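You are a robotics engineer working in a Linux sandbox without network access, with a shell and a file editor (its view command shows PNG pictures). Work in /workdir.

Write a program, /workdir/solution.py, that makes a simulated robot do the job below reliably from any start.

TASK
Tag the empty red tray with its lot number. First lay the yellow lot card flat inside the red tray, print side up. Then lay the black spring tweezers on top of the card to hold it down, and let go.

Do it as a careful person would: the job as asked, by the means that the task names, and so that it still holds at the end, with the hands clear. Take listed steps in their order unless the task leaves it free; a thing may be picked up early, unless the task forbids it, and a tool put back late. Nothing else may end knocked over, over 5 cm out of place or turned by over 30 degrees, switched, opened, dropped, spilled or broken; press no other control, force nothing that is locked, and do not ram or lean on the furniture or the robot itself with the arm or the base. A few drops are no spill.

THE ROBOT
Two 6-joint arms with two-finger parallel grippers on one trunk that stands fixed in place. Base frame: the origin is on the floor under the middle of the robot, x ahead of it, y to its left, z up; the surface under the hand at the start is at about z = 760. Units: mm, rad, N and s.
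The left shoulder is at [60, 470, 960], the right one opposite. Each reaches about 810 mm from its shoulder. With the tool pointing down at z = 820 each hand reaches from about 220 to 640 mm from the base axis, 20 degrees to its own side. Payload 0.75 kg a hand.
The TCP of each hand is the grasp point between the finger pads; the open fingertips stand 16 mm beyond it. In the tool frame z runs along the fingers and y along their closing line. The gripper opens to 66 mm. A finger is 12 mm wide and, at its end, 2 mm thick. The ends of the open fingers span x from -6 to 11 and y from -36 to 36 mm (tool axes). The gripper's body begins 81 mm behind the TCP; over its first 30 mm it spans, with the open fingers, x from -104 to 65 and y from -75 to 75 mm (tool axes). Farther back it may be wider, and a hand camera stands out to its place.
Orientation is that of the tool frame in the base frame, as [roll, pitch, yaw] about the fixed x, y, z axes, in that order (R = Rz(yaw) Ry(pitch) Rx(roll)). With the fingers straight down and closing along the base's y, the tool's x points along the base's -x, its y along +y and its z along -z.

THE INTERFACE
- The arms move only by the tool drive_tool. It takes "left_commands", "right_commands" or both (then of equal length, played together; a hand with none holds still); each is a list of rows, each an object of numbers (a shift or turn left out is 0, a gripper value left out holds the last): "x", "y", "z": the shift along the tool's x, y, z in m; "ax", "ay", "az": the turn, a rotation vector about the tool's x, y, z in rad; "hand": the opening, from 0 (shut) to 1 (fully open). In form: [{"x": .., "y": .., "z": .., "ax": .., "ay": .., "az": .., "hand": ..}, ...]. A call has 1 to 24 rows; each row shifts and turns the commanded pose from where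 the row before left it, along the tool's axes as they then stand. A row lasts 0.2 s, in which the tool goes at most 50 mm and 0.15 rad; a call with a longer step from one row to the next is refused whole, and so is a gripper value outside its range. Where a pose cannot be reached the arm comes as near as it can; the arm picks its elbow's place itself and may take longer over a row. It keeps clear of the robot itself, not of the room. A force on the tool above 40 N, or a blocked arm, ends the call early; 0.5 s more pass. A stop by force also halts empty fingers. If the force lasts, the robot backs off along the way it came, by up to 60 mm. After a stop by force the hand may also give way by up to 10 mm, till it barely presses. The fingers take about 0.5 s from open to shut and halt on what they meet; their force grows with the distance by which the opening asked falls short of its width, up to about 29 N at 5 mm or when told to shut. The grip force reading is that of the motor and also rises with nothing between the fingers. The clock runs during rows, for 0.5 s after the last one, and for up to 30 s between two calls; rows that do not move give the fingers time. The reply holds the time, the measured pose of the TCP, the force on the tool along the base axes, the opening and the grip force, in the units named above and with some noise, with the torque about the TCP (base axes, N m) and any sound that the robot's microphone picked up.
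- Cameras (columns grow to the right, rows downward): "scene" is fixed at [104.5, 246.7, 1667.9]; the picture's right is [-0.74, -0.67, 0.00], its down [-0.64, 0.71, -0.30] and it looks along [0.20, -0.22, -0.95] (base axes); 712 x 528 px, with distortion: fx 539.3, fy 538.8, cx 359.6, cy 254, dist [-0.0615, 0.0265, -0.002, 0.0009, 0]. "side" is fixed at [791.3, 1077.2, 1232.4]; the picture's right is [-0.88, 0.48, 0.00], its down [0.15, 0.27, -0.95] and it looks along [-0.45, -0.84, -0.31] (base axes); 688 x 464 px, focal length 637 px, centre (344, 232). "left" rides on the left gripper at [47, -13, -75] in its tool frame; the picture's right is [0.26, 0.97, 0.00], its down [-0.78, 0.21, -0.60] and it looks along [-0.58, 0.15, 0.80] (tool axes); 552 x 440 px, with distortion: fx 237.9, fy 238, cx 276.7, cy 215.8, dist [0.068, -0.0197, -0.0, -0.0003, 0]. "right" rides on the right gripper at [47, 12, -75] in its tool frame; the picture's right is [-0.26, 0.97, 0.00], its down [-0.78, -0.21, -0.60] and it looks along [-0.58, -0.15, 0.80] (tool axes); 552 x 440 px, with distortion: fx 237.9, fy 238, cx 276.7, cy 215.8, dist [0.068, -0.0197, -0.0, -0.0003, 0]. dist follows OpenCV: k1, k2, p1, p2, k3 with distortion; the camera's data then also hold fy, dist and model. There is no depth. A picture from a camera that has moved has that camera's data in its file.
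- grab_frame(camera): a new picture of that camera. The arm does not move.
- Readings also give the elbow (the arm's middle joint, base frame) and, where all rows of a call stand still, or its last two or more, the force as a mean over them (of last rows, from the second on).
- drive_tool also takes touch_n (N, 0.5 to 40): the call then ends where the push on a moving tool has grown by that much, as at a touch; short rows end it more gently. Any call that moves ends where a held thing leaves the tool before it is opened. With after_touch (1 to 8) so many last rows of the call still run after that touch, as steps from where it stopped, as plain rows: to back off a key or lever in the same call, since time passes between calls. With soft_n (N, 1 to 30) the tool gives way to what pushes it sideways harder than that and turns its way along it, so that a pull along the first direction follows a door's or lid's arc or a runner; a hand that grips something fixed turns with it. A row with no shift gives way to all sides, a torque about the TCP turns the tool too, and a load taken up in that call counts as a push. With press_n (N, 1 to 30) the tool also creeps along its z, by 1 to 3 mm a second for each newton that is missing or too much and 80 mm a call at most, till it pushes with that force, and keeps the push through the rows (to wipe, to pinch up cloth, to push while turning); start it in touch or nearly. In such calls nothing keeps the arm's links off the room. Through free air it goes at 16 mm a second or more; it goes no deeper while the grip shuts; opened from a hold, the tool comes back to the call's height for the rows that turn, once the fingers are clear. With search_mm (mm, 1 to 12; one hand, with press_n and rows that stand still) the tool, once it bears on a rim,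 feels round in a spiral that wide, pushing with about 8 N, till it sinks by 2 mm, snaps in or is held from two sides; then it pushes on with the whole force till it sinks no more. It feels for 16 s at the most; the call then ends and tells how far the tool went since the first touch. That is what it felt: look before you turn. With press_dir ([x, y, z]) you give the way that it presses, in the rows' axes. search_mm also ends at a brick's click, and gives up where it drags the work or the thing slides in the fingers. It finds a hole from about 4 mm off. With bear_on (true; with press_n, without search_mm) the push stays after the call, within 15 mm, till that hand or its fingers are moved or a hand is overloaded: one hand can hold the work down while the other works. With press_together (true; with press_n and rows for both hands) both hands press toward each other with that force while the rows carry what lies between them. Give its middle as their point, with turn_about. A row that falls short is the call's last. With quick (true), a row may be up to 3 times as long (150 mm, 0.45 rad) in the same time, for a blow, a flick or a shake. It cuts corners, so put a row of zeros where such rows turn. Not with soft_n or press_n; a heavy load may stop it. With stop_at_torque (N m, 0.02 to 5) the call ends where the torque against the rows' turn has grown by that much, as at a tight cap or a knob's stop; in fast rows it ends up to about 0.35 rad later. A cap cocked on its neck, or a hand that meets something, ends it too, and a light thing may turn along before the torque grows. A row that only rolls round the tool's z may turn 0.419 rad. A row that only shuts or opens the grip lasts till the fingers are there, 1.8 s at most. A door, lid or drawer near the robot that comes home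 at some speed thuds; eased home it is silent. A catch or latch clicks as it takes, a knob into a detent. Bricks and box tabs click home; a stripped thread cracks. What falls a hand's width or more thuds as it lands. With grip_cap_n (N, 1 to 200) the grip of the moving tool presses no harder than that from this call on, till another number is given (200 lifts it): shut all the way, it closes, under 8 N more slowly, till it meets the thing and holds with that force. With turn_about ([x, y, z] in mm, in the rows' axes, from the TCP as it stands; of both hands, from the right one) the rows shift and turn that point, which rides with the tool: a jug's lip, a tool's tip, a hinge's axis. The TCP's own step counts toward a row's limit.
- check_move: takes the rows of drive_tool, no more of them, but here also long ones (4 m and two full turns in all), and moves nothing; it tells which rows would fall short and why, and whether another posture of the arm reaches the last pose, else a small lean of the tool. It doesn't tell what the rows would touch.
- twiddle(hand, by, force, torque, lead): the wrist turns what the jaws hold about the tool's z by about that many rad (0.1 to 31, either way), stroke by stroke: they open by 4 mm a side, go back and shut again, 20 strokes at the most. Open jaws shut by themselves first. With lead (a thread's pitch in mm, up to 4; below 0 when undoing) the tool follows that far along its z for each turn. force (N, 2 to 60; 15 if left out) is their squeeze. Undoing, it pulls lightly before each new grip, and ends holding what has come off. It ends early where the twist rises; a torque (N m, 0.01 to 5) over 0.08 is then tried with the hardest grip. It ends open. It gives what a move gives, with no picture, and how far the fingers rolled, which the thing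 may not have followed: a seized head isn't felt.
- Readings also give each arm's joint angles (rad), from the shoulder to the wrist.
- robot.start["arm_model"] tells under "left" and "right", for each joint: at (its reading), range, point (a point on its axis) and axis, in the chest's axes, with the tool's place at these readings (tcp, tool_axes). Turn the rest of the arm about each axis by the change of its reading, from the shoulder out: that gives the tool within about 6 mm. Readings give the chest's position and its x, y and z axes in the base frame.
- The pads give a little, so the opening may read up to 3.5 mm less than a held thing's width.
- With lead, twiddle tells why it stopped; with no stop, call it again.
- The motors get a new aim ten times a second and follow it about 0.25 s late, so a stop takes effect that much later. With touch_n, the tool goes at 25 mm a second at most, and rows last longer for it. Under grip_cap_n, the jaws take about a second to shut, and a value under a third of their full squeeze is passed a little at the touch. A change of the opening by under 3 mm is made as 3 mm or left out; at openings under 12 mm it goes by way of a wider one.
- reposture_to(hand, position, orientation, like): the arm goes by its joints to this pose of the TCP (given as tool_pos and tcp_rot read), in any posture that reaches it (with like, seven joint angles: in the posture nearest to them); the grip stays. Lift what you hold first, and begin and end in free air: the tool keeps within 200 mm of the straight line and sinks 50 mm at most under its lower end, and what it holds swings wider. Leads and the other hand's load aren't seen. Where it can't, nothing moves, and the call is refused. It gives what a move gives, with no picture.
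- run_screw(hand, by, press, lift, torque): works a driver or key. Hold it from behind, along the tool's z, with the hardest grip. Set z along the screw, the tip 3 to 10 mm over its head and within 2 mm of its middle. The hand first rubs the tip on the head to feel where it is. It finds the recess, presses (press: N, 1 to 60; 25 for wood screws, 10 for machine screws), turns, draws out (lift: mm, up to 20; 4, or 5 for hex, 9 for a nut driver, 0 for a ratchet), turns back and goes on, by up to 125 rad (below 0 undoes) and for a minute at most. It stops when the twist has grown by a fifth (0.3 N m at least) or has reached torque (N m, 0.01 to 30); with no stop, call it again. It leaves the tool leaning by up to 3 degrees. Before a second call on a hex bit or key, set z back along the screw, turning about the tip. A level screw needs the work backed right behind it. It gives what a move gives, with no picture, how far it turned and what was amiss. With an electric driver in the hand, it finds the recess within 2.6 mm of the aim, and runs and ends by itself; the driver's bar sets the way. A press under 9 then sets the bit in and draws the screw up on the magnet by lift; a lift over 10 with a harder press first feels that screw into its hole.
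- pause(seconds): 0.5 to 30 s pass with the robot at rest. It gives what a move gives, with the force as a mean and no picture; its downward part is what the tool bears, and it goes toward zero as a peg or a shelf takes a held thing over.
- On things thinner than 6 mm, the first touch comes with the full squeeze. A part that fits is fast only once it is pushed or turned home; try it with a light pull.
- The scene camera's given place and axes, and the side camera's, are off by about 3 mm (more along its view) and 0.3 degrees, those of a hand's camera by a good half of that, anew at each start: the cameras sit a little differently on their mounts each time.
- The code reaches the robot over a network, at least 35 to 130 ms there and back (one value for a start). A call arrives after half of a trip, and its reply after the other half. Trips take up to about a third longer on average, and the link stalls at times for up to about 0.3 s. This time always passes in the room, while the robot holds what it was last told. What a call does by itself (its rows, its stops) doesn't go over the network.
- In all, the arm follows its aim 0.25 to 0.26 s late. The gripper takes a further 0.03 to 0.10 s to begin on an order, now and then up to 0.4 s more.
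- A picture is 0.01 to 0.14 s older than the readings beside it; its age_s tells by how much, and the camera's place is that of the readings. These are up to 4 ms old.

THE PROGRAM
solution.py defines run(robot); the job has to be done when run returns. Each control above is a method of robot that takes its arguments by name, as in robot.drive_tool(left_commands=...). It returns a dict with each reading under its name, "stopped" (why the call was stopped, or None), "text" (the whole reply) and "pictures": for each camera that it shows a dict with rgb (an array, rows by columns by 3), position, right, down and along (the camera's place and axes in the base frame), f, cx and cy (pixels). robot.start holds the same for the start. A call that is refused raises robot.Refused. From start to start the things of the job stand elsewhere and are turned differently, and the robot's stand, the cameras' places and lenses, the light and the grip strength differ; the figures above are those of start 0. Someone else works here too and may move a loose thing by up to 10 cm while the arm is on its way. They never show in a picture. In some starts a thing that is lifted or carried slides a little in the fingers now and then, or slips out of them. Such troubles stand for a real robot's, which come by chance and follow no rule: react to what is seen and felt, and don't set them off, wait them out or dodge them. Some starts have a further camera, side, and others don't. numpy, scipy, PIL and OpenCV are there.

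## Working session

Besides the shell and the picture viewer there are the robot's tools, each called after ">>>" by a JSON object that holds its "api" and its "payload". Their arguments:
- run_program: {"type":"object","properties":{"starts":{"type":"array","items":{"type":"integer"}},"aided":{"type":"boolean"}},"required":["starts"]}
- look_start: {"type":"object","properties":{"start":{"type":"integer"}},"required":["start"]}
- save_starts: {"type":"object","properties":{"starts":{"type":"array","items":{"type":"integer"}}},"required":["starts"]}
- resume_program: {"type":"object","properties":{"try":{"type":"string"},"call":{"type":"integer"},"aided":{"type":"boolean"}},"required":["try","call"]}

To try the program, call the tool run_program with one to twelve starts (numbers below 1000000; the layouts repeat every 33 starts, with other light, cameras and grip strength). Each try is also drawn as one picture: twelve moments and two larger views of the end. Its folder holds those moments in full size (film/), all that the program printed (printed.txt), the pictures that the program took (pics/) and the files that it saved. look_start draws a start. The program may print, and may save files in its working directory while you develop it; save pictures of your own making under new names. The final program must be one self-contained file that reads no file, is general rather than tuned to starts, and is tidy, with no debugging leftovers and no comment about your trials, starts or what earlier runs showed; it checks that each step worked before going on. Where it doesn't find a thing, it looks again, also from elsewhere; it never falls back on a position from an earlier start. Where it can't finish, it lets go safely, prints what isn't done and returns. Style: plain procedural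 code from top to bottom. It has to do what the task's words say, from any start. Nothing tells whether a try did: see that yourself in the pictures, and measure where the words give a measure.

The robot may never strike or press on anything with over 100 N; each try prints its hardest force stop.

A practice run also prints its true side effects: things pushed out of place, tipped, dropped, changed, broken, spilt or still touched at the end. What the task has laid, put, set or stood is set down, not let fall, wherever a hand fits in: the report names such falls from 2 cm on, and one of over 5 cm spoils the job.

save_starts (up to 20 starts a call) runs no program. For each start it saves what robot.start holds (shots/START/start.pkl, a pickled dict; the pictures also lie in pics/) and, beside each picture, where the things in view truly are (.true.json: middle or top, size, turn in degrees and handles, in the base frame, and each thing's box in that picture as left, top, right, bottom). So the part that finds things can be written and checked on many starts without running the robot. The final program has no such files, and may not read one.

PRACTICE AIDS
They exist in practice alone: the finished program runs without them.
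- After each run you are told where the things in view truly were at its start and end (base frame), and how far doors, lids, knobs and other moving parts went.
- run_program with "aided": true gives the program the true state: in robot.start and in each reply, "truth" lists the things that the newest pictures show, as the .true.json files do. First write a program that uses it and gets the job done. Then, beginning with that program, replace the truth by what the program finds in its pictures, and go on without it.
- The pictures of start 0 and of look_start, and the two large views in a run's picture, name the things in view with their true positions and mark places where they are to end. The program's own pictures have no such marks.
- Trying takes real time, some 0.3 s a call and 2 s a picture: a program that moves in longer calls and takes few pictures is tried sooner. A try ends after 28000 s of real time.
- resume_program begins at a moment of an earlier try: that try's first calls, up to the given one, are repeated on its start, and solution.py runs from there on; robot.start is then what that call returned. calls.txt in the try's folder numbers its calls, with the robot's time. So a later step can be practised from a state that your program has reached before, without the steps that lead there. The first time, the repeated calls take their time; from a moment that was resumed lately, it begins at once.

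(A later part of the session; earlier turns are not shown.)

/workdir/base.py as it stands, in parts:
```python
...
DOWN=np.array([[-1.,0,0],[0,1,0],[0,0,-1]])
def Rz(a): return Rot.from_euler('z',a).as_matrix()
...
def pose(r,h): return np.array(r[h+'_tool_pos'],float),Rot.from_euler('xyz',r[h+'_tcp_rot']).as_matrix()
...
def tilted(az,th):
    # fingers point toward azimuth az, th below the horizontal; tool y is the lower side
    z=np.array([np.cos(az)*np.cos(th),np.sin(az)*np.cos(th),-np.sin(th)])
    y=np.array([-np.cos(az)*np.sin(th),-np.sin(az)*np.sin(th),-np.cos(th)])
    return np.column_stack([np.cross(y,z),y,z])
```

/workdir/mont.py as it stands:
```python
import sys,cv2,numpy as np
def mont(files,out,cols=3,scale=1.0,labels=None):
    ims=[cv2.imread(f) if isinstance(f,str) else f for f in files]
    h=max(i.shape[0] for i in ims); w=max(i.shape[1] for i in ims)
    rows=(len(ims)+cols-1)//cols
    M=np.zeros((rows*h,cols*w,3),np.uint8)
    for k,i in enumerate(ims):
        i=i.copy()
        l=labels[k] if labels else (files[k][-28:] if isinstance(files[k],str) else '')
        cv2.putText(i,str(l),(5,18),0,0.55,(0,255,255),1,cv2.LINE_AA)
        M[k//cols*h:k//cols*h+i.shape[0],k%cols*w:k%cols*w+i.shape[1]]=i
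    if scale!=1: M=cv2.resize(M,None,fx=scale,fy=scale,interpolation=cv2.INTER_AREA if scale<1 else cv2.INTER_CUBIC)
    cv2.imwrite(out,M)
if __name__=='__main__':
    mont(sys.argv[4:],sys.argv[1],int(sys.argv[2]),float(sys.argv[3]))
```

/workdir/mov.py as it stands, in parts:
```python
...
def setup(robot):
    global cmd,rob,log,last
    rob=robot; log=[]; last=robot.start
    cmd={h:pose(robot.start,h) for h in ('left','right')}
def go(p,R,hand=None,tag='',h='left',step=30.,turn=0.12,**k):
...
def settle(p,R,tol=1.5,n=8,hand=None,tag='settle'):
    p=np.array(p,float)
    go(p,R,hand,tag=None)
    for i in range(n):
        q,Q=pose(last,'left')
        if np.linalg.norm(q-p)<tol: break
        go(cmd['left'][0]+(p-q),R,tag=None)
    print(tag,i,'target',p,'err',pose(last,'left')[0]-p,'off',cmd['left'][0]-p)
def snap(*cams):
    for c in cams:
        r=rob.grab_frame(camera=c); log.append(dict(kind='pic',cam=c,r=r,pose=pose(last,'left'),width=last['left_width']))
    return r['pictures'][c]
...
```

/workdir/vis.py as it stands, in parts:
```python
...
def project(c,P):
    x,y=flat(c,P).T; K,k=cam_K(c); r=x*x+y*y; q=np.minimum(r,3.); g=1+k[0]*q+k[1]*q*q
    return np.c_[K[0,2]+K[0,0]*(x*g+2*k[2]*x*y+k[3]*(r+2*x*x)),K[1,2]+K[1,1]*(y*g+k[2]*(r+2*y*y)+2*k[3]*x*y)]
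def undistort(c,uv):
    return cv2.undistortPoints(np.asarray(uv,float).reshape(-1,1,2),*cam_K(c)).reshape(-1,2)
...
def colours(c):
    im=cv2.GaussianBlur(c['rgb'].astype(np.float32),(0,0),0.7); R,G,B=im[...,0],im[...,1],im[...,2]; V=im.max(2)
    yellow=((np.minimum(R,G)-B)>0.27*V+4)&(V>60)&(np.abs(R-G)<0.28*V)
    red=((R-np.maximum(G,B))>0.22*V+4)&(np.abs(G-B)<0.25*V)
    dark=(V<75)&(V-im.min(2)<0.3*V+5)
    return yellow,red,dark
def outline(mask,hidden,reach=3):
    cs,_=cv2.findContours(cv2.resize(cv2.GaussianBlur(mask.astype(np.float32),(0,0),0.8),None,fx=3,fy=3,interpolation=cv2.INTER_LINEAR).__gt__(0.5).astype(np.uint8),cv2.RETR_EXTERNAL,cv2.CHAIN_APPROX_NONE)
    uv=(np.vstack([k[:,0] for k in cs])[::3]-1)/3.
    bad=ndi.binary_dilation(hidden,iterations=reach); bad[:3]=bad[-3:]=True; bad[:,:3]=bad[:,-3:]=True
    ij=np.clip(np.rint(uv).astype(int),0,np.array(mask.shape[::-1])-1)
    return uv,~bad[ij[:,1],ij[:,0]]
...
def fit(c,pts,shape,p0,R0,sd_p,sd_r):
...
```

View /workdir/v/a.png

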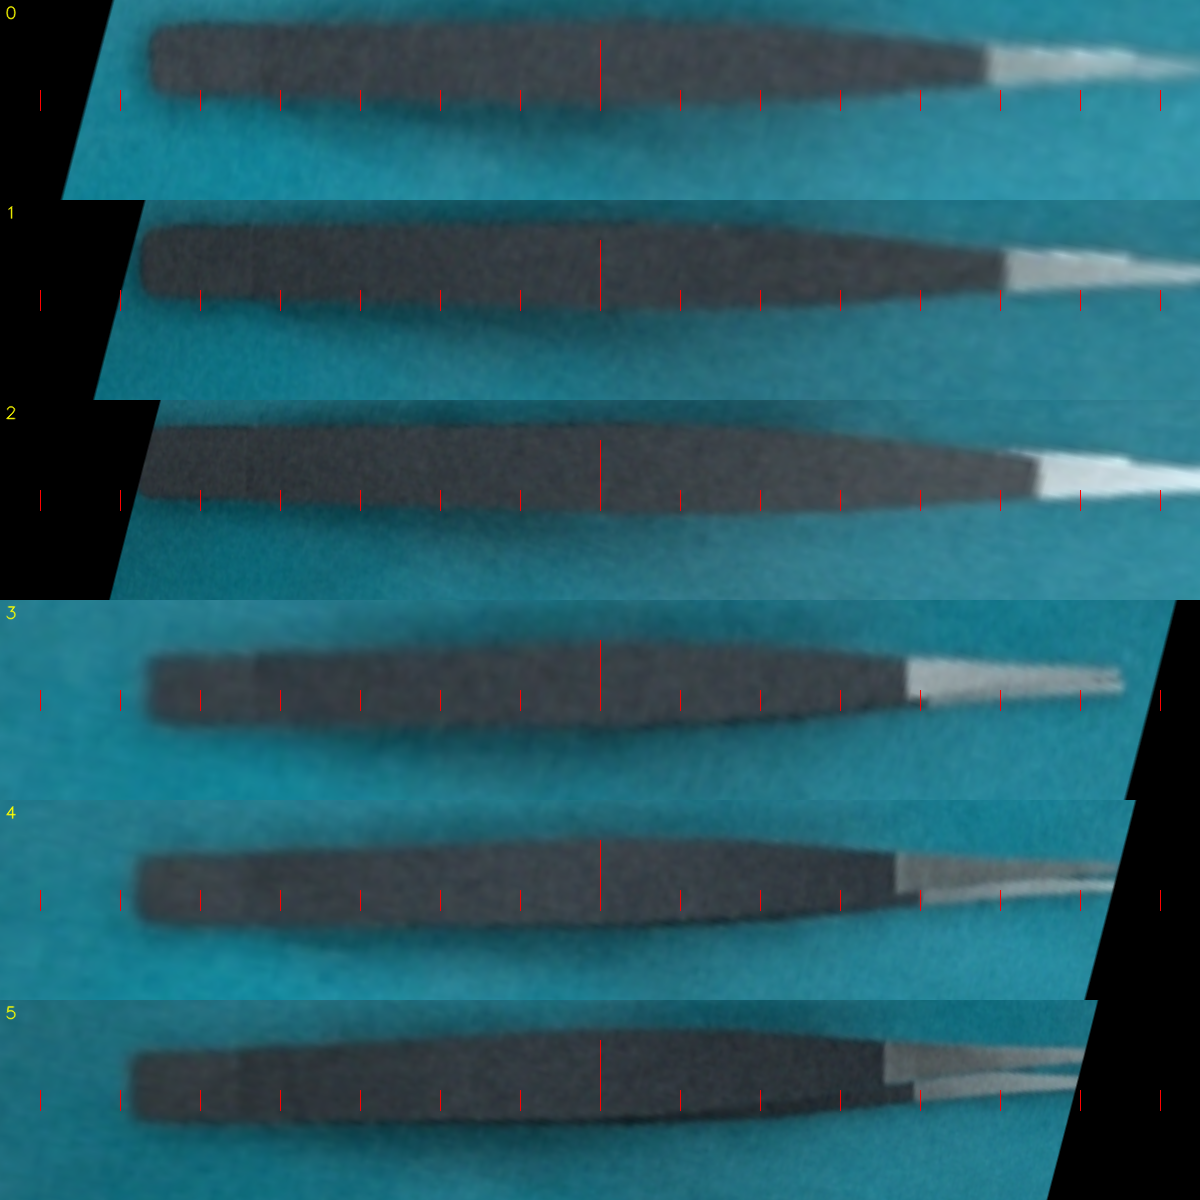

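```bash
cd /workdir; cat > exp.py <<'E'
def see_card(c,p0,R0,sd_p=40,sd_r=.15):
    y,red,dark=colours(c)
    lab,k=ndi.label(y); u=project(c,p0)[0]
    cnt=np.bincount(lab.ravel())[1:]; i=np.argmax(cnt)+1
    uv,ok=outline(lab==i,ndi.binary_opening(dark,iterations=2))
    p,R,e=fit(c,undistort(c,uv[ok]),card_corners,p0,R0,[sd_p]*3,[sd_r]*3)
    return p,R,np.median(abs(e))
def intool(p,R):
    q,Q=pose(last,'left'); e=p-R[:,0]*63.5
    return Q.T@(e-q),np.degrees(Rot.from_matrix((Q@np.array([[0,1,0],[0,0,-1],[1,0,0]])@np.diag([1,-1,1])).T@R).as_rotvec()) if 0 else np.r_[Q.T@R[:,0],Q.T@R[:,2]]
def tr():
    r=log[-1]['r']
    for t in r['truth']:
        if 'centre' in t and ('card' in t['name'].split() or t['name']=='tweezers'): print('   truth',t['name'],t['centre'],t['yaw'],t['tilt'],t['foot_top_z'])
E
cat base.py vis.py mov.py exp.py > solution.py; cat >> solution.py <<'E'
def run(robot):
  try:
    setup(robot)
    go([300,-350,1050],DOWN,h='right',tag=None)
    snap('scene'); T={t['name']:t for t in log[-1]['r']['truth'] if 'centre' in t}
    cp=np.array(T['lot 041 route card']['centre']); cR=Rz(-np.pi/2); tray=np.array(T['red reject tray']['centre'])
    th=np.radians(35); R=tilted(-np.pi/2,th); W=36
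    def target(cp,cR): return cp-cR[:,0]*63.5-R@np.array([2,W/2-4,2.])
    go(target(cp,cR)-R[:,2]*100+[0,0,40],R,hand=W/66)
    for back in (45,20,0):
        settle(target(cp,cR)-R[:,2]*back,R)
        c=snap('left'); p,Rr,e=see_card(c,cp,cR); print('card',p,'rot',np.degrees(Rot.from_matrix(Rr@Rz(np.pi/2)).as_rotvec()),e,intool(p,Rr))
        cp,cR=p,Rr
    snap('side')
    go(*cmd['left'],hand=0,tag='shut'); c=snap('side','left'); tr(); print(intool(*see_card(c,cp,cR)[:2]))
    for i in range(2):
        go(cmd['left'][0]+[0,0,45],R,tag='lift',step=12); c=snap('side','left'); tr()
        q,Q=pose(last,'left'); 
    cR=np.column_stack([Q[:,2],np.cross(-Q[:,1],Q[:,2]),-Q[:,1]]); print(intool(*see_card(c,q+Q[:,2]*65,cR)[:2]))
    # over the tray
    far=tray+[0,-75,0]; far[2]=765
    ph=np.radians(40); R=tilted(-np.pi/2,ph)
    tgt=far-R[:,2]*129
    go(tgt+[0,0,70],R,step=20); go(tgt+[0,0,-8],R,step=12,tag='down'); snap('left','side'); tr()
    go(*cmd['left'],hand=14/66,tag='cage'); snap('left','side'); tr()
    for a,t in ((30,45),(20,52),(10,60),(5,62)):
        a=np.radians(a); R=tilted(-np.pi/2,np.radians(t))
        e=far+127*np.array([0,np.cos(a),np.sin(a)])
        go(e-R@np.array([2,7,2.])+[0,0,-8],R,step=8,tag='lower'); snap('left','side'); tr()
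    go(cmd['left'][0]+[0,14,4],R,step=4,tag='out'); snap('left','side'); tr()
    go(cmd['left'][0]+[0,0,100],R,tag='up'); snap('left','side'); tr()
  finally:
    pickle.dump(log,open('log.pkl','wb'))
E
```

```text
(no output)
```

>>> {"api": "run_program", "payload": {"starts": [15], "aided": true}}

```text
start 15: the program ran to its end; ended at 57 s after 69 calls; force stops 5, the hardest at 40 N; side effects: none; picture: runs/005_start15/film.png
truly, at the start (base frame, mm): lot 041 route card middle [520.0, -183.0, 827.0], turned -90.0 degrees; red reject tray top [498.0, 1.0, 764.0], turned -9.0 degrees; tweezers middle [531.0, 208.0, 761.0], turned 94.0 degrees; red reject tray middle [498.0, 1.0, 780.0], turned -9.0 degrees; tweezer leg middle [531.0, 204.0, 770.0], turned to 10.6 degrees (shut 11.0, open 0.0); tare key middle [628.0, 60.0, 786.0], slid to -0.0 (shut 0.0, open 2.0); bench lamp switch middle [643.0, -130.0, 1090.0], turned to 12.0 degrees (shut -12.0, open 12.0); box of nitrile gloves middle [520.0, -243.0, 793.0], turned -90.0 degrees; bench scale middle [750.0, 140.0, 786.0], turned -90.0 degrees
truly, at the end (base frame, mm): lot 041 route card middle [539.0, -266.0, 827.0], turned -98.0 degrees; red reject tray top [498.0, 1.0, 764.0], turned -9.0 degrees; tweezers middle [531.0, 208.0, 761.0], turned 94.0 degrees; box of nitrile gloves middle [520.0, -243.0, 793.0], turned -90.0 degrees; bench lamp switch middle [643.0, -130.0, 1090.0], turned to 12.0 degrees (shut -12.0, open 12.0)
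truly, parts that move: tweezer leg turns from 11 (shut) to 0 (open) degrees: 10.6 at the start, 10.6 to 10.6 on the way, 10.6 at the end; tare key slides from 0 (shut) to 2 (open) mm: -0 at the start, -0 to -0 on the way, -0 at the end; bench lamp switch turns from -12 (shut) to 12 (open) degrees: 12 at the start, 12 to 12 on the way, 12 at the end
39 143.65 620.7 ] rot [-7.74 -9.6   0.92] F [-3.0, 0.7, -9.3] 0.0 16.4 None
   truth lot 041 route card [539.0, -266.0, 827.0] -98.0 0 [826.0, 828.0]
   truth tweezers [531.0, 208.0, 761.0] 94.0 0 [760.0, 762.0]
(array([ 13.55,  86.76, 199.12]), array([ 0.16, -0.49,  0.86, -0.13, -0.87, -0.47]))
 44.8 cmd [498.    24.82 917.92] d [-55.2  109.88 411.08] rot [-11.3  -11.81   1.02] F [-2.9, -0.1, -3.9] 0.0 16.6 None
down 46.8 cmd [498.    24.82 839.92] d [-33.4   93.18 404.28] rot [-10.43 -10.59   1.12] F [23.7, -10.2, 15.9] 0.0 16.3 None
   truth lot 041 route card [539.0, -266.0, 827.0] -98.0 0 [826.0, 828.0]
   truth tweezers [531.0, 208.0, 761.0] 94.0 0 [760.0, 762.0]
cage 48.0 cmd [498.    24.82 839.92] d [-34.2   93.38 404.58] rot [-10.54 -10.6    1.22] F [17.0, -7.0, 8.9] 14.0 0.1 None
   truth lot 041 route card [539.0, -266.0, 827.0] -98.0 0 [826.0, 828.0]
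   truth tweezers [531.0, 208.0, 761.0] 94.0 0 [760.0, 762.0]
lower 49.2 cmd [500.    32.45 826.86] d [-36.    92.65 411.94] rot [-11.32 -11.37   1.18] F [-15.9, 7.1, -15.5] 14.0 0.0 None
   truth lot 041 route card [539.0, -266.0, 827.0] -98.0 0 [826.0, 828.0]
   truth tweezers [531.0, 208.0, 761.0] 94.0 0 [760.0, 762.0]
lower 50.6 cmd [500.    41.06 806.32] d [-34.7   90.14 416.08] rot [-11.59 -12.18   1.12] F [-19.8, 10.6, -17.0] 14.0 0.2 None
   truth lot 041 route card [539.0, -266.0, 827.0] -98.0 0 [826.0, 828.0]
   truth tweezers [531.0, 208.0, 761.0] 94.0 0 [760.0, 762.0]
lower 52.2 cmd [500.    46.01 784.29] d [-30.1   84.89 415.81] rot [-11.42 -11.87   1.  ] F [-21.3, 12.3, -17.8] 14.0 0.2 None
   truth lot 041 route card [539.0, -266.0, 827.0] -98.0 0 [826.0, 828.0]
   truth tweezers [531.0, 208.0, 761.0] 94.0 0 [760.0, 762.0]
lower 53.4 cmd [500.    47.28 773.12] d [-29.    81.22 420.38] rot [-11.75 -12.27   0.93] F [0.6, 1.6, 4.2] 14.0 0.1 None
   truth lot 041 route card [539.0, -266.0, 827.0] -98.0 0 [826.0, 828.0]
   truth tweezers [531.0, 208.0, 761.0] 94.0 0 [760.0, 762.0]
out 55.0 cmd [500.    61.28 777.12] d [-23.2   78.32 398.28] rot [-10.5  -10.47   1.01] F [24.8, -13.6, 15.8] 14.0 0.0 None
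   truth lot 041 route card [539.0, -266.0, 827.0] -98.0 0 [826.0, 828.0]
   truth tweezers [531.0, 208.0, 761.0] 94.0 0 [760.0, 762.0]
up 56.5 cmd [500.    61.28 877.12] d [-43.5   94.52 378.78] rot [-11.04 -11.45   0.97] F [-9.1, 4.7, -6.6] 14.0 0.0 None
   truth lot 041 route card [539.0, -266.0, 827.0] -98.0 0 [826.0, 828.0]
   truth tweezers [531.0, 208.0, 761.0] 94.0 0 [760.0, 762.0]
```

```bash
cd /workdir; head -32 runs/005_start15/printed.txt | cut -c1-330; python3 mont.py v/a.png 3 0.8 $(ls runs/005_start15/pics/*.png | tail -n +5 | head -6)
```

```text
 4.8 cmd [522.   -43.98 936.97] d [-1.2   3.18  2.43] rot [ 0.42  0.06 -0.21] F [-25.8, 18.5, -0.2] 35.9 0.1 None
settle 7 target [522.   -89.03 865.43] err [ 0.9  -1.57 15.87] off [  -2.7   -13.74 -106.39]
card [528.64 -43.54 879.63] rot [-23.12  36.29 -63.69] 2.3511436768026295 (array([-46.89,  74.68, -39.1 ]), array([ 0.65, -0.76,  0.  , -0.71, -0.61, -0.37]))
settle 7 target [574.92  -8.18 865.92] err [ -2.22   1.68 -18.92] off [  -6.18  -11.07 -124.43]
card [482.19 -73.48 866.56] rot [  5.29  -0.32 -92.31] 0.30309109204114226 (array([ 25.81, -58.13,  45.85]), array([ 1.  ,  0.03, -0.04,  0.01, -0.87, -0.48]))
settle 7 target [547.51 -82.61 883.03] err [ 6.79  0.31 85.67] off [ -10.2  -131.34 -588.84]
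card [ 526.29 -193.08  856.94] rot [-38.74 139.18  86.41] 0.33658830645507054 (array([73.49,  6.38, 96.57]), array([-0.28,  0.63,  0.72,  0.14,  0.77, -0.62]))
shut 35.8 cmd [ 537.31 -213.95  294.2 ] d [ 17.09 131.05 670.7 ] rot [ -9.91 -12.47   0.99] F [0.4, 1.1, 6.9] 0.0 16.5 None
   truth lot 041 route card [539.0, -266.0, 827.0] -98.0 0 [826.0, 828.0]
   truth tweezers [531.0, 208.0, 761.0] 94.0 0 [760.0, 762.0]
(array([ 29.79,  -3.59, 108.93]), array([ 0.02,  0.61,  0.79,  0.03,  0.79, -0.61]))
lift 37.5 cmd [ 537.31 -213.95  339.2 ] d [  8.19 137.65 628.8 ] rot [ -7.9  -10.01   0.88] F [29.5, -21.3, -2.9] 0.0 16.5 None
   truth lot 041 route card [539.0, -266.0, 827.0] -98.0 0 [826.0, 828.0]
   truth tweezers [531.0, 208.0, 761.0] 94.0 0 [760.0, 762.0]
lift 39.1 cmd [ 537.31 -213.95  384.2 ] d [  0.39 143.65 620.7 ] rot [-7.74 -9.6   0.92] F [-3.0, 0.7, -9.3] 0.0 16.4 None
   truth lot 041 route card [539.0, -266.0, 827.0] -98.0 0 [826.0, 828.0]
   truth tweezers [531.0, 208.0, 761.0] 94.0 0 [760.0, 762.0]
(array([ 13.55,  86.76, 199.12]), array([ 0.16, -0.49,  0.86, -0.13, -0.87, -0.47]))
 44.8 cmd [498.    24.82 917.92] d [-55.2  109.88 411.08] rot [-11.3  -11.81   1.02] F [-2.9, -0.1, -3.9] 0.0 16.6 None
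down 46.8 cmd [498.    24.82 839.92] d [-33.4   93.18 404.28] rot [-10.43 -10.59   1.12] F [23.7, -10.2, 15.9] 0.0 16.3 None
   truth lot 041 route card [539.0, -266.0, 827.0] -98.0 0 [826.0, 828.0]
   truth tweezers [531.0, 208.0, 761.0] 94.0 0 [760.0, 762.0]
cage 48.0 cmd [498.    24.82 839.92] d [-34.2   93.38 404.58] rot [-10.54 -10.6    1.22] F [17.0, -7.0, 8.9] 14.0 0.1 None
   truth lot 041 route card [539.0, -266.0, 827.0] -98.0 0 [826.0, 828.0]
   truth tweezers [531.0, 208.0, 761.0] 94.0 0 [760.0, 762.0]
lower 49.2 cmd [500.    32.45 826.86] d [-36.    92.65 411.94] rot [-11.32 -11.37   1.18] F [-15.9, 7.1, -15.5] 14.0 0.0 None
   truth lot 041 route card [539.0, -266.0, 827.0] -98.0 0 [826.0, 828.0]
   truth tweezers [531.0, 208.0, 761.0] 94.0 0 [760.0, 762.0]
lower 50.6 cmd [500.    41.06 806.32] d [-34.7   90.14 416.08] rot [-11.59 -12.18   1.12] F [-19.8, 10.6, -17.0] 14.0 0.2 None
   truth lot 041 route card [539.0, -266.0, 827.0] -98.0 0 [826.0, 828.0]
   truth tweezers [531.0, 208.0, 761.0] 94.0 0 [760.0, 762.0]
lower 52.2 cmd [500.    46.01 784.29] d [-30.1   84.89 415.81] rot [-11.42 -11.87   1.  ] F [-21.3, 12.3, -17.8] 14.0 0.2 None
```

View /workdir/v/a.png

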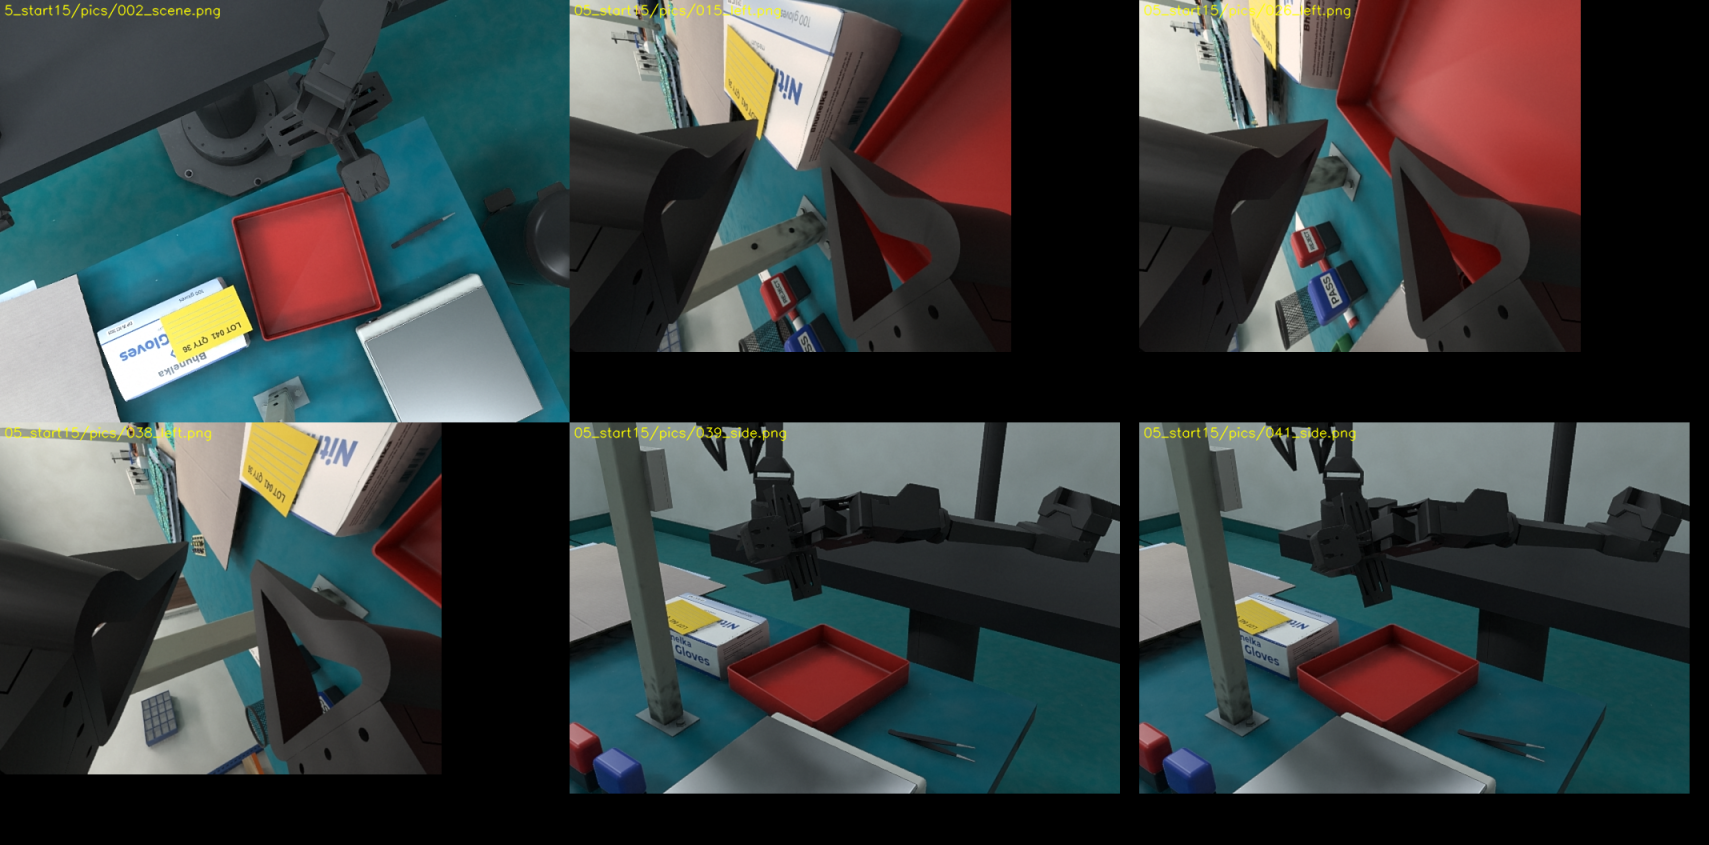

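View /workdir/runs/005_start15/film.png

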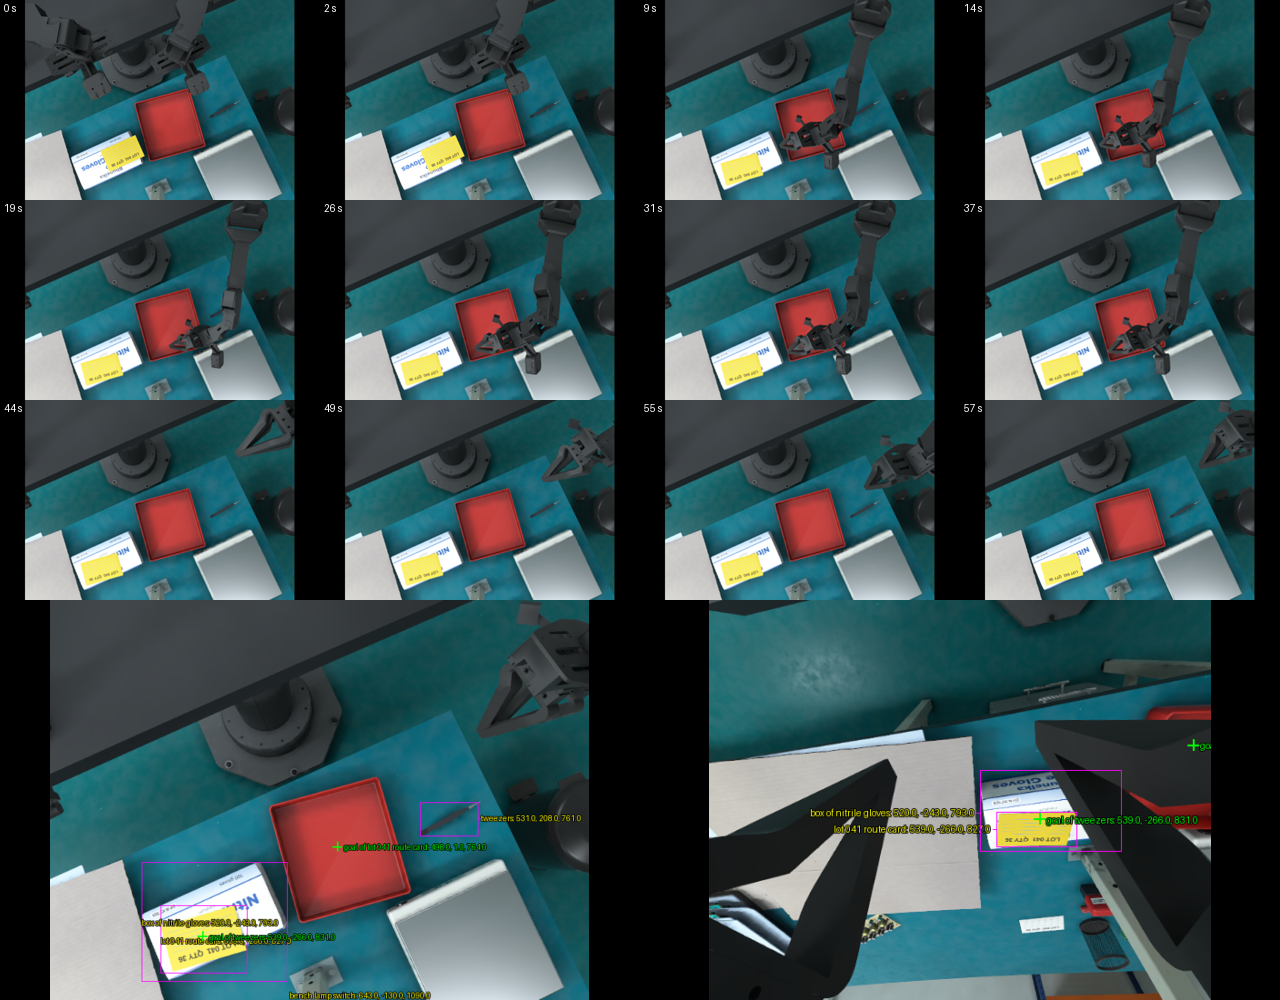

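```bash
cd /workdir; python3 - <<'E'
exec(open('base.py').read())
log=pickle.load(open('runs/005_start15/log.pkl','rb'))
for l in log[:22]:
    r=l['r']
    c=[t['centre'] for t in r.get('truth',[]) if 'route' in t['name']]
    if l['kind']=='move': print(r['clock'],l['cmd'][0],pose(r,l['h'])[0],r[l['h']+'_wrist_force'],r['stopped'],c,r['left_joint angles'][3],[k for k in r if not k.startswith(('left_','right_')) and k not in ('stopped','clock','pictures','truth','chest position','chest axes')])
    else: print('pic',c)
E
```

```text
2.2 [ 300. -350. 1050.] [ 299.4 -346.4 1047.2] [9.9, 5.9, 5.8] None [[520.0, -183.0, 827.0]] 1.244 ["right joints allow a turn about the tool's z of"]
pic [[520.0, -183.0, 827.0]]
4.8 [522.   -43.98 936.97] [520.8 -40.8 939.4] [-25.8, 18.5, -0.2] None [[520.0, -183.0, 827.0]] 0.712 ["left joints allow a turn about the tool's z of"]
6.3 [522.   -89.03 865.43] [520.8 -81.7 892.5] [-7.9, 6.8, -0.4] stopped in row 3 (left hand): the force on the tool passed its limit at 40 N (the readings are from after the stop); the commanded pose is now the measured one [[534.0, -246.0, 827.0]] 0.41 ['left hand out of reach, approached as far as the arm can', "left joints allow a turn about the tool's z of", 'stops so far', 'stopped in row 3 (left hand)']
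7.3 [523.2  -96.36 838.35] [522.6 -85.  904. ] [0.3, -0.4, -1.5] stopped in row 1 (left hand): the force on the tool passed its limit at 40 N (the readings are from after the stop); the commanded pose is now the measured one [[539.0, -266.0, 827.0]] 0.391 ["left joints allow a turn about the tool's z of", 'stops so far', 'stopped in row 1 (left hand)']
8.8 [ 522.6  -100.39  799.78] [525.1 -88.5 910.8] [-1.3, -0.6, -0.7] stopped in row 2 (left hand): the force on the tool passed its limit at 40 N (the readings are from after the stop); the commanded pose is now the measured one [[539.0, -266.0, 827.0]] 0.38 ["left joints allow a turn about the tool's z of", 'stops so far', 'stopped in row 2 (left hand)']
9.8 [ 519.5  -100.92  754.4 ] [524.2 -89.  876.8] [-26.7, 22.9, 7.0] None [[539.0, -266.0, 827.0]] 0.466 ["left joints allow a turn about the tool's z of", 'stops so far']
10.6 [ 517.3  -100.95  743.03] [524.6 -91.  873.3] [4.1, -2.4, 5.6] None [[539.0, -266.0, 827.0]] 0.476 ["left joints allow a turn about the tool's z of", 'stops so far']
11.4 [514.7  -98.98 735.16] [520.5 -88.  847.9] [17.0, -13.7, -0.9] None [[539.0, -266.0, 827.0]] 0.538 ["left joints allow a turn about the tool's z of", 'stops so far']
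12.3 [ 516.2  -100.01  752.68] [518.7 -85.9 845.7] [11.5, -9.5, -7.7] None [[539.0, -266.0, 827.0]] 0.548 ["left joints allow a turn about the tool's z of", 'stops so far']
13.1 [ 519.5  -103.14  772.41] [522.2 -89.4 878.8] [-18.6, 14.0, -0.6] None [[539.0, -266.0, 827.0]] 0.469 ["left joints allow a turn about the tool's z of", 'stops so far']
14.0 [ 519.3  -102.77  759.04] [522.9 -90.6 881.3] [-26.9, 22.4, 5.0] None [[539.0, -266.0, 827.0]] 0.456 ["left joints allow a turn about the tool's z of", 'stops so far']
pic [[539.0, -266.0, 827.0]]
16.0 [574.92  -8.18 865.92] [571.2  11.5 953.1] [-0.9, 0.6, -8.1] None [[539.0, -266.0, 827.0]] 0.609 ["left joints allow a turn about the tool's z of", 'stops so far']
17.5 [578.63 -27.87 778.74] [579.7 -12.3 899.6] [-26.7, 16.7, 1.9] None [[539.0, -266.0, 827.0]] 0.429 ["left joints allow a turn about the tool's z of", 'stops so far']
18.5 [573.85 -23.75 745.06] [582.7 -14.4 885.7] [-3.8, 3.5, 10.3] None [[539.0, -266.0, 827.0]] 0.456 ["left joints allow a turn about the tool's z of", 'stops so far']
19.4 [566.06 -17.54 725.29] [570.1  -6.9 823.5] [30.0, -17.3, -8.3] None [[539.0, -266.0, 827.0]] 0.611 ["left joints allow a turn about the tool's z of", 'stops so far']
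20.4 [570.88 -18.82 767.71] [570.4  -5.9 856.2] [9.6, -6.4, -7.8] None [[539.0, -266.0, 827.0]] 0.62 ["left joints allow a turn about the tool's z of", 'stops so far']
21.2 [575.39 -21.11 777.43] [574.9  -7.7 880.3] [-18.3, 9.5, -2.8] None [[539.0, -266.0, 827.0]] 0.56 ["left joints allow a turn about the tool's z of", 'stops so far']
22.0 [575.41 -21.59 763.05] [578.1  -9.4 882.9] [-31.2, 17.4, 3.3] None [[539.0, -266.0, 827.0]] 0.529 ["left joints allow a turn about the tool's z of", 'stops so far']
22.8 [572.22 -20.37 746.07] [578.4  -9.3 870.5] [8.4, -3.9, 5.2] None [[539.0, -266.0, 827.0]] 0.555 ["left joints allow a turn about the tool's z of", 'stops so far']
23.6 [568.74 -19.26 741.49] [572.7  -6.5 847. ] [25.3, -13.7, -3.7] None [[539.0, -266.0, 827.0]] 0.614 ["left joints allow a turn about the tool's z of", 'stops so far']
```

```bash
cd /workdir; mkdir -p parts; cat > parts/10_head.py <<'E'
"""Lay the yellow lot card in the red tray, then lay the tweezers on the card.

Lengths are in mm, angles in rad, places in the base frame. A pose is a pair
(position, rotation matrix).
"""
import cv2
import numpy as np
from scipy import ndimage
from scipy.optimize import least_squares

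HANDS = ("left", "right")
UP = np.array([0.0, 0.0, 1.0])
FINGERS_DOWN = np.diag([-1.0, 1.0, -1.0])
FULL_OPENING = 66.0
TIP = 16.0                      # the fingertips stand this far beyond the TCP

BENCH_Z = 760.0
CARD = np.array([127.0, 76.0])
BOX = np.array([215.0, 122.0, 66.0])
TRAY = np.array([210.0, 200.0, 40.0])
TRAY_WALL = 4.0

JOINTS = [0, 1, 3, 4, 5, 6]     # the readings that belong to real joints
# How far each joint's aim must lead it to move it down (row 0) or up (row 1).
LEAD = np.array([[-3, -27, -11, -7, -7, -3], [3, 12, 10, 1, 3, 5]]) / 1000.0
LEAD_SPREAD = np.array([5, 14, 12, 10, 10, 10]) / 1000.0


# ------------------------------------------------------------------ geometry

def turn(vector):
    return cv2.Rodrigues(np.asarray(vector, float).reshape(3, 1))[0]


def turn_vector(rotation):
    return cv2.Rodrigues(np.ascontiguousarray(rotation))[0].ravel()


def about_z(angle):
    return turn([0.0, 0.0, angle])


def heading(vector):
    return float(np.arctan2(vector[1], vector[0]))


def level_dir(angle):
    return np.array([np.cos(angle), np.sin(angle), 0.0])


def wrap(angle, period=2 * np.pi):
    return (angle + period / 2) % period - period / 2


def difference(start, end):
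    """Shift and turn, along the base axes, that take one pose to another."""
    return np.r_[end[0] - start[0], turn_vector(end[1] @ start[1].T)]


def displaced(pose, change):
    return pose[0] + change[:3], turn(change[3:]) @ pose[1]


def raised(pose, height):
    return pose[0] + UP * height, pose[1]


def between(start, end, step, step_turn=0.1):
    change = difference(start, end)
    count = max(1, int(np.ceil(max(np.linalg.norm(change[:3]) / step,
                                   np.linalg.norm(change[3:]) / step_turn))))
    return [displaced(start, change * k / count) for k in range(1, count + 1)]


def from_above(yaw, pitch=0.0, roll=0.0):
    """Fingers down and closing across `yaw`; `pitch` points them ahead along it."""
    return about_z(yaw) @ turn([roll, 0, 0]) @ turn([0, -pitch, 0]) @ FINGERS_DOWN


def from_side(hand, azimuth, slope):
    """Fingers one above the other, pointing along `azimuth` and `slope` downward.

    The hand is rolled so that its camera is on the upper side."""
    side = 1.0 if hand == "left" else -1.0
    return from_above(azimuth + side * np.pi / 2, roll=side * (slope - np.pi / 2))

E
cat > parts/20_motion.py <<'E'

# ---------------------------------------------------------------- arm motion

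def new_state(robot):
    state = {"robot": robot, "reading": robot.start, "aim": {}, "lead": {}, "sense": {}}
    for hand in HANDS:
        state["aim"][hand] = tool_pose(state, hand)
        state["lead"][hand] = LEAD.copy()
    return state


def tool_pose(state, hand):
    roll, pitch, yaw = state["reading"][hand + "_tcp_rot"]
    rotation = about_z(yaw) @ turn([0, pitch, 0]) @ turn([roll, 0, 0])
    return np.array(state["reading"][hand + "_tool_pos"], float), rotation


def joint_angles(state, hand):
    return np.array(state["reading"][hand + "_joint angles"], float)[JOINTS]


def arm_model(state, hand, key):
    return np.array(state["robot"].start["arm_model"][hand][key], float)


def shoulder(state, hand):
    return arm_model(state, hand, "point")[1] + state["robot"].start["chest position"]


def forward(state, hand, angles):
    """The tool's pose at these joint angles, and its Jacobian."""
    axes = arm_model(state, hand, "axis")[JOINTS]
    points = arm_model(state, hand, "point")[JOINTS]
    changes = angles - arm_model(state, hand, "at")[JOINTS]
    rotation, shift = np.eye(3), np.array(state["robot"].start["chest position"], float)
    for k in range(6):
        own = turn(axes[k] * changes[k])
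        pivot = shift + rotation @ points[k]
        axes[k] = rotation @ axes[k]
        rotation = rotation @ own
        shift = pivot - rotation @ points[k]
        points[k] = pivot
    position = shift + rotation @ arm_model(state, hand, "tcp")
    jacobian = np.vstack([np.cross(axes, position - points).T, axes.T])
    return (position, rotation @ arm_model(state, hand, "tool_axes").T), jacobian


def inverse(state, hand, pose, angles):
    """Joint angles near `angles` that give the pose, and the Jacobian; None if out of reach."""
    limits = arm_model(state, hand, "range")[JOINTS]
    for _ in range(25):
        reached, jacobian = forward(state, hand, angles)
        error = difference(reached, pose)
        if np.linalg.norm(error[:3]) < 0.02 and np.linalg.norm(error[3:]) < 5e-4:
            return angles, jacobian
        step = np.linalg.lstsq(jacobian, error, rcond=1e-7)[0]
        step *= min(1.0, 0.4 / (np.abs(step).max() + 1e-9))
        angles = np.clip(angles + step, limits[:, 0] + 0.03, limits[:, 1] - 0.03)
    return None


def drive(state, hand, aims, opening=None, **options):
    """Send the tool's aim through these poses. Returns why it stopped early, or None."""
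    poses = [state["aim"][hand]]
    for aim in aims:
        poses += between(poses[-1], aim, 48.0, 0.145)
    rows = []
    for before, after in zip(poses, poses[1:]):
        change = difference(before, after)
        values = np.r_[before[1].T @ change[:3] / 1000.0, before[1].T @ change[3:]]
        rows.append(dict(zip(("x", "y", "z", "ax", "ay", "az"), map(float, values))))
        if opening is not None:
            rows[-1]["hand"] = float(opening / FULL_OPENING)
    for first in range(0, len(rows), 24):
        reply = state["robot"].drive_tool(**{hand + "_commands": rows[first:first + 24]}, **options)
        state["reading"] = reply
        if reply["stopped"] or "out of reach" in reply["text"]:
            state["aim"][hand] = tool_pose(state, hand)
            print("STOP", reply["stopped"], [k for k in reply if "out of" in k])  #DEV
            return reply["stopped"] or "out of reach"
    state["aim"][hand] = poses[-1]
    return None


def follow(state, hand, targets, step=25.0, opening=None, learn=False):
    """Move along straight lines through the targets, with each joint's aim leading it
    by what its friction holds back. Returns why it stopped early, or None."""
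    poses = [tool_pose(state, hand)]
    for target in targets:
        poses += between(poses[-1], target, step)
    angles, jacobian = inverse(state, hand, poses[0], joint_angles(state, hand))
    lead = np.linalg.solve(jacobian, difference(poses[0], state["aim"][hand]))
    lead = np.clip(lead, LEAD[0] - LEAD_SPREAD, LEAD[1] + LEAD_SPREAD)
    table, sense, aims = state["lead"][hand], np.zeros(6, int), []
    for pose in poses[1:]:
        solution = inverse(state, hand, pose, angles)
        if solution is None:
            raise Setback("a pose is out of reach")
        change = solution[0] - angles
        moves = np.abs(change) > np.array([0.8, 1.0, 1.5, 4, 3, 6]) / 1000.0
        sense = np.where(moves, np.sign(change), sense).astype(int)
        lead = np.where(moves, table[(change > 0).astype(int), range(6)], lead)
        if not aims and len(poses) > 2:
            aims.append(displaced(poses[0], jacobian @ lead))
        angles, jacobian = solution
        aims.append(displaced(pose, jacobian @ lead))
    stopped = drive(state, hand, aims, opening)
    if learn and not stopped:
        lag = np.linalg.solve(jacobian, difference(tool_pose(state, hand), aims[-1]))
        for k in np.flatnonzero(sense):
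            row = int(sense[k] > 0)
            table[row, k] = np.clip(lag[k], LEAD[row, k] - LEAD_SPREAD[k], LEAD[row, k] + LEAD_SPREAD[k])
    return stopped


def settle(state, hand, target, tolerance=1.5, step=25.0, opening=None):
    """Go to the target and correct until the reading is there. Returns what is missing."""
    for i in range(6):
        follow(state, hand, [target], step, opening, learn=True)
        missing = np.linalg.norm(target[0] - tool_pose(state, hand)[0])
        print("   settle", i, target[0], tool_pose(state, hand)[0] - target[0], state["reading"][hand + "_wrist_force"])  #DEV
        if missing < tolerance:
            break
    return missing


def set_opening(state, hand, opening, **options):
    drive(state, hand, [state["aim"][hand]] * 2, opening, **options)


class Setback(Exception):
    pass

E
cat > dev.py <<'E'

# ---- development wrapper
import pickle as _pk, traceback as _tb
np.set_printoptions(precision=2, suppress=True, linewidth=170)
_LOG = []
class _Rob:
    def __init__(s, r): s._r = r; s.start = r.start; s.Refused = r.Refused; s.last = r.start
    def __getattr__(s, n):
        f = getattr(s._r, n)
        def call(*a, **k):
            out = f(*a, **k)
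            if 'left_tool_pos' in out: s.last = out
            _LOG.append(dict(call=n, args=k, r={x: y for x, y in out.items()}, last={x: y for x, y in s.last.items() if x not in ('text', 'pictures', 'truth')}))
            if n == 'drive_tool':
                snd = [l for l in out['text'].split('\n') if 'sound' in l or 'heard' in l]
                if snd: print('  SOUND', out['clock'], snd)
            return out
        return call
def _truth(tag=''):
    for t in _LOG[-1]['r'].get('truth', []):
        if 'centre' in t and ('route' in t['name'] or t['name'] == 'tweezers'): print('   truth', tag, len(_LOG), t['name'][-8:], t['centre'], t['yaw'], t['tilt'], t['foot_top_z'])
_run = run
def run(robot):
    try: _run(_Rob(robot))
    finally: _pk.dump(dict(start=robot.start, log=_LOG), open('log.pkl', 'wb'))
E
cat > exp.py <<'E'
from scipy.spatial.transform import Rotation as Rot
def see_card(c,p0,R0,sd_p=40,sd_r=.15):
    y,red,dark=colours(c)
    lab,k=ndi.label(y)
    if k==0: return p0,R0,99
    cnt=np.bincount(lab.ravel())[1:]; i=np.argmax(cnt)+1
    uv,ok=outline(lab==i,ndi.binary_opening(dark,iterations=2))
    if ok.sum()<10: return p0,R0,99
    p,R,e=fit(c,undistort(c,uv[ok]),card_corners,p0,R0,[sd_p]*3,[sd_r]*3)
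    return p,R,np.median(abs(e))
def run(robot):
    S=new_state(robot); h='left'
    def snap(*cams):
        for c in cams: r=robot.grab_frame(camera=c)
        return r['pictures'][c]
    def intool(p,R,e=0):
        q,Q=tool_pose(S,h); return Q.T@(p-R[:,0]*63.5-q),Q.T@R[:,0],Q.T@R[:,2],round(e,2)
    def rep(tag): print(tag,S['reading']['clock'],tool_pose(S,h)[0],S['reading']['left_width'],S['reading']['left_gripper_force'],S['reading']['left_wrist_force'])
    follow(S,'right',[(np.array([260,-600,1050.]),FINGERS_DOWN)],40)
    follow(S,'left',[(np.array([260,600,1050.]),FINGERS_DOWN)],40)
    snap('scene'); T={t['name']:t for t in _LOG[-1]['r']['truth'] if 'centre' in t}
    cp=np.array(T['lot 041 route card']['centre']); cR=about_z(-np.pi/2); tray=np.array(T['red reject tray']['centre'])
    R=from_side(h,-np.pi/2,np.radians(35)); W=36
    def target(cp,cR,back): return cp-cR[:,0]*63.5-R@np.array([2,W/2-4,2.+back]),R
    follow(S,h,[raised(target(cp,cR,100),40)],35,W)
    for back in (45,20,0):
        settle(S,h,target(cp,cR,back))
        c=snap('left'); p,Rr,e=see_card(c,cp,cR); print('card',p,'rot',np.degrees(turn_vector(Rr@about_z(np.pi/2))),intool(p,Rr,e))
        cp,cR=p,Rr
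    snap('side')
    set_opening(S,h,0); rep('shut'); c=snap('side','left'); _truth(); print(intool(*see_card(c,cp,cR)))
    for i in range(2):
        follow(S,h,[raised(tool_pose(S,h),40)],12); rep('lift'); c=snap('side','left'); _truth()
    q,Q=tool_pose(S,h); snap('scene')
    cR=np.column_stack([Q[:,2],np.cross(-Q[:,1],Q[:,2]),-Q[:,1]]); print(intool(*see_card(c,q+Q[:,2]*65,cR)))
    far=tray+[0,-75,0]; far[2]=765
    R=from_side(h,-np.pi/2,np.radians(40))
    tgt=(far-R[:,2]*129,R)
    follow(S,h,[raised(tgt,70),tgt],20); rep('down'); snap('left','side'); _truth()
    set_opening(S,h,14); rep('cage'); snap('left','side'); _truth()
    for a,t in ((30,45),(20,52),(10,60),(5,62)):
        a=np.radians(a); R=from_side(h,-np.pi/2,np.radians(t))
        e=far+127*np.array([0,np.cos(a),np.sin(a)])
        follow(S,h,[(e-R@np.array([2,7,2.]),R)],8); rep('lower'); snap('left','side'); _truth()
    q,Q=tool_pose(S,h)
    follow(S,h,[(q+[0,14,4],R)],4); rep('out'); snap('left','side'); _truth()
    follow(S,h,[raised(tool_pose(S,h),100)]); rep('up'); snap('left','side'); _truth()
E
cat parts/10_head.py parts/20_motion.py > solution.py; sed -e 's/^CARD=.*//; s/^TRAY=.*//' vis.py >> solution.py; cat exp.py dev.py >> solution.py
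```

```text
(no output)
```

>>> {"api": "run_program", "payload": {"starts": [1], "aided": true}}

```text
start 1: the program crashed; ended at 6 s after 3 calls; force stops 0; side effects: none; picture: runs/006_start1/film.png
truly, at the start (base frame, mm): lot 041 route card middle [420.0, -83.0, 827.0], turned -90.0 degrees; red reject tray top [353.0, 142.0, 764.0], turned 167.0 degrees; tweezers middle [469.0, 349.0, 761.0], turned 122.0 degrees; box of nitrile gloves middle [420.0, -143.0, 793.0], turned -90.0 degrees; bench lamp switch middle [542.0, -30.0, 1090.0], turned to 12.0 degrees (shut -12.0, open 12.0); tweezer leg middle [471.0, 347.0, 770.0], turned to 10.6 degrees (shut 11.0, open 0.0); tare key middle [528.0, 160.0, 786.0], slid to -0.0 (shut 0.0, open 2.0); red reject tray middle [353.0, 142.0, 780.0], turned 167.0 degrees; bench scale middle [650.0, 240.0, 786.0], turned -90.0 degrees; circuit board panel middle [365.0, -385.0, 769.0], turned 179.0 degrees; circuit board panel middle [540.0, -385.0, 769.0], turned 180.0 degrees; pass stamp middle [720.0, 70.0, 795.0], turned -90.0 degrees; reject stamp middle [720.0, -10.0, 795.0], turned -90.0 degrees
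truly, at the end (base frame, mm): lot 041 route card middle [420.0, -83.0, 827.0], turned -90.0 degrees; red reject tray top [353.0, 142.0, 764.0], turned 167.0 degrees; tweezers middle [469.0, 349.0, 761.0], turned 122.0 degrees; plastic separator sheet middle [429.0, -551.0, 800.0], turned -90.0 degrees; cardboard cover sheet middle [466.0, -521.0, 803.0], turned -90.0 degrees; plastic separator sheet middle [448.0, -556.0, 779.0], turned -90.0 degrees; circuit board panel middle [365.0, -385.0, 769.0], turned 179.0 degrees; tweezer leg middle [471.0, 347.0, 770.0], turned to 10.6 degrees (shut 11.0, open 0.0); circuit board panel middle [540.0, -385.0, 769.0], turned 180.0 degrees
truly, parts that move: bench lamp switch turns from -12 (shut) to 12 (open) degrees: 12 at the start, 12 to 12 on the way, 12 at the end; tweezer leg turns from 11 (shut) to 0 (open) degrees: 10.6 at the start, 10.6 to 10.6 on the way, 10.6 at the end; tare key slides from 0 (shut) to 2 (open) mm: -0 at the start, -0 to -0 on the way, -0 at the end
Traceback (most recent call last):
  File "solution.py", line 340, in run
    try: _run(_Rob(robot))
         ~~~~^^^^^^^^^^^^^
  File "solution.py", line 291, in run
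    cp=np.array(T['lot 041 route card']['centre']); cR=about_z(-np.pi/2); tray=np.array(T['red reject tray']['centre'])
                                                                                        ~^^^^^^^^^^^^^^^^^^^
KeyError: 'red reject tray'
```

```bash
cd /workdir; ls runs/006_start1/pics; python3 - <<'E'
import pickle
L=pickle.load(open('runs/006_start1/log.pkl','rb'))['log']
for l in L: print(l['call'],l['last']['left_tool_pos'],l['last']['right_tool_pos'],[t['name'] for t in l['r']['truth']])
E
```

```text
000_left.json
000_left.png
000_right.json
000_right.png
000_scene.json
000_scene.png
000_side.json
000_side.png
004_scene.json
004_scene.png
drive_tool [417.7, 279.2, 1008.6] [261.2, -598.7, 1044.4] ['lot 041 route card', 'red reject tray', 'tweezers', 'tweezer leg', 'tare key', 'red reject tray', 'plastic separator sheet', 'cardboard cover sheet', 'bench scale', 'plastic separator sheet', 'bench lamp switch', 'circuit board panel', 'pass stamp', 'circuit board panel']
drive_tool [259.2, 599.3, 1050.1] [261.1, -600.3, 1045.0] ['lot 041 route card', 'red reject tray', 'tweezers', 'plastic separator sheet', 'cardboard cover sheet', 'plastic separator sheet', 'circuit board panel', 'tweezer leg', 'circuit board panel']
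grab_frame [259.2, 599.3, 1050.1] [261.1, -600.3, 1045.0] ['lot 041 route card', 'red reject tray', 'tweezers', 'plastic separator sheet', 'cardboard cover sheet', 'plastic separator sheet', 'circuit board panel', 'tweezer leg', 'circuit board panel']
```

View /workdir/runs/006_start1/pics/003_scene.png

```text
The path /workdir/runs/006_start1/pics/003_scene.png does not exist. Please provide a valid path.
```

```bash
cd /workdir; sed -i "s/for t in _LOG\[-1\]\['r'\]\['truth'\] if 'centre' in t}/for t in robot.start['truth'] if 'centre' in t}/" exp.py
cat parts/10_head.py parts/20_motion.py > solution.py; sed -e 's/^CARD=.*//; s/^TRAY=.*//' vis.py >> solution.py; cat exp.py dev.py >> solution.py
```

```text
(no output)
```

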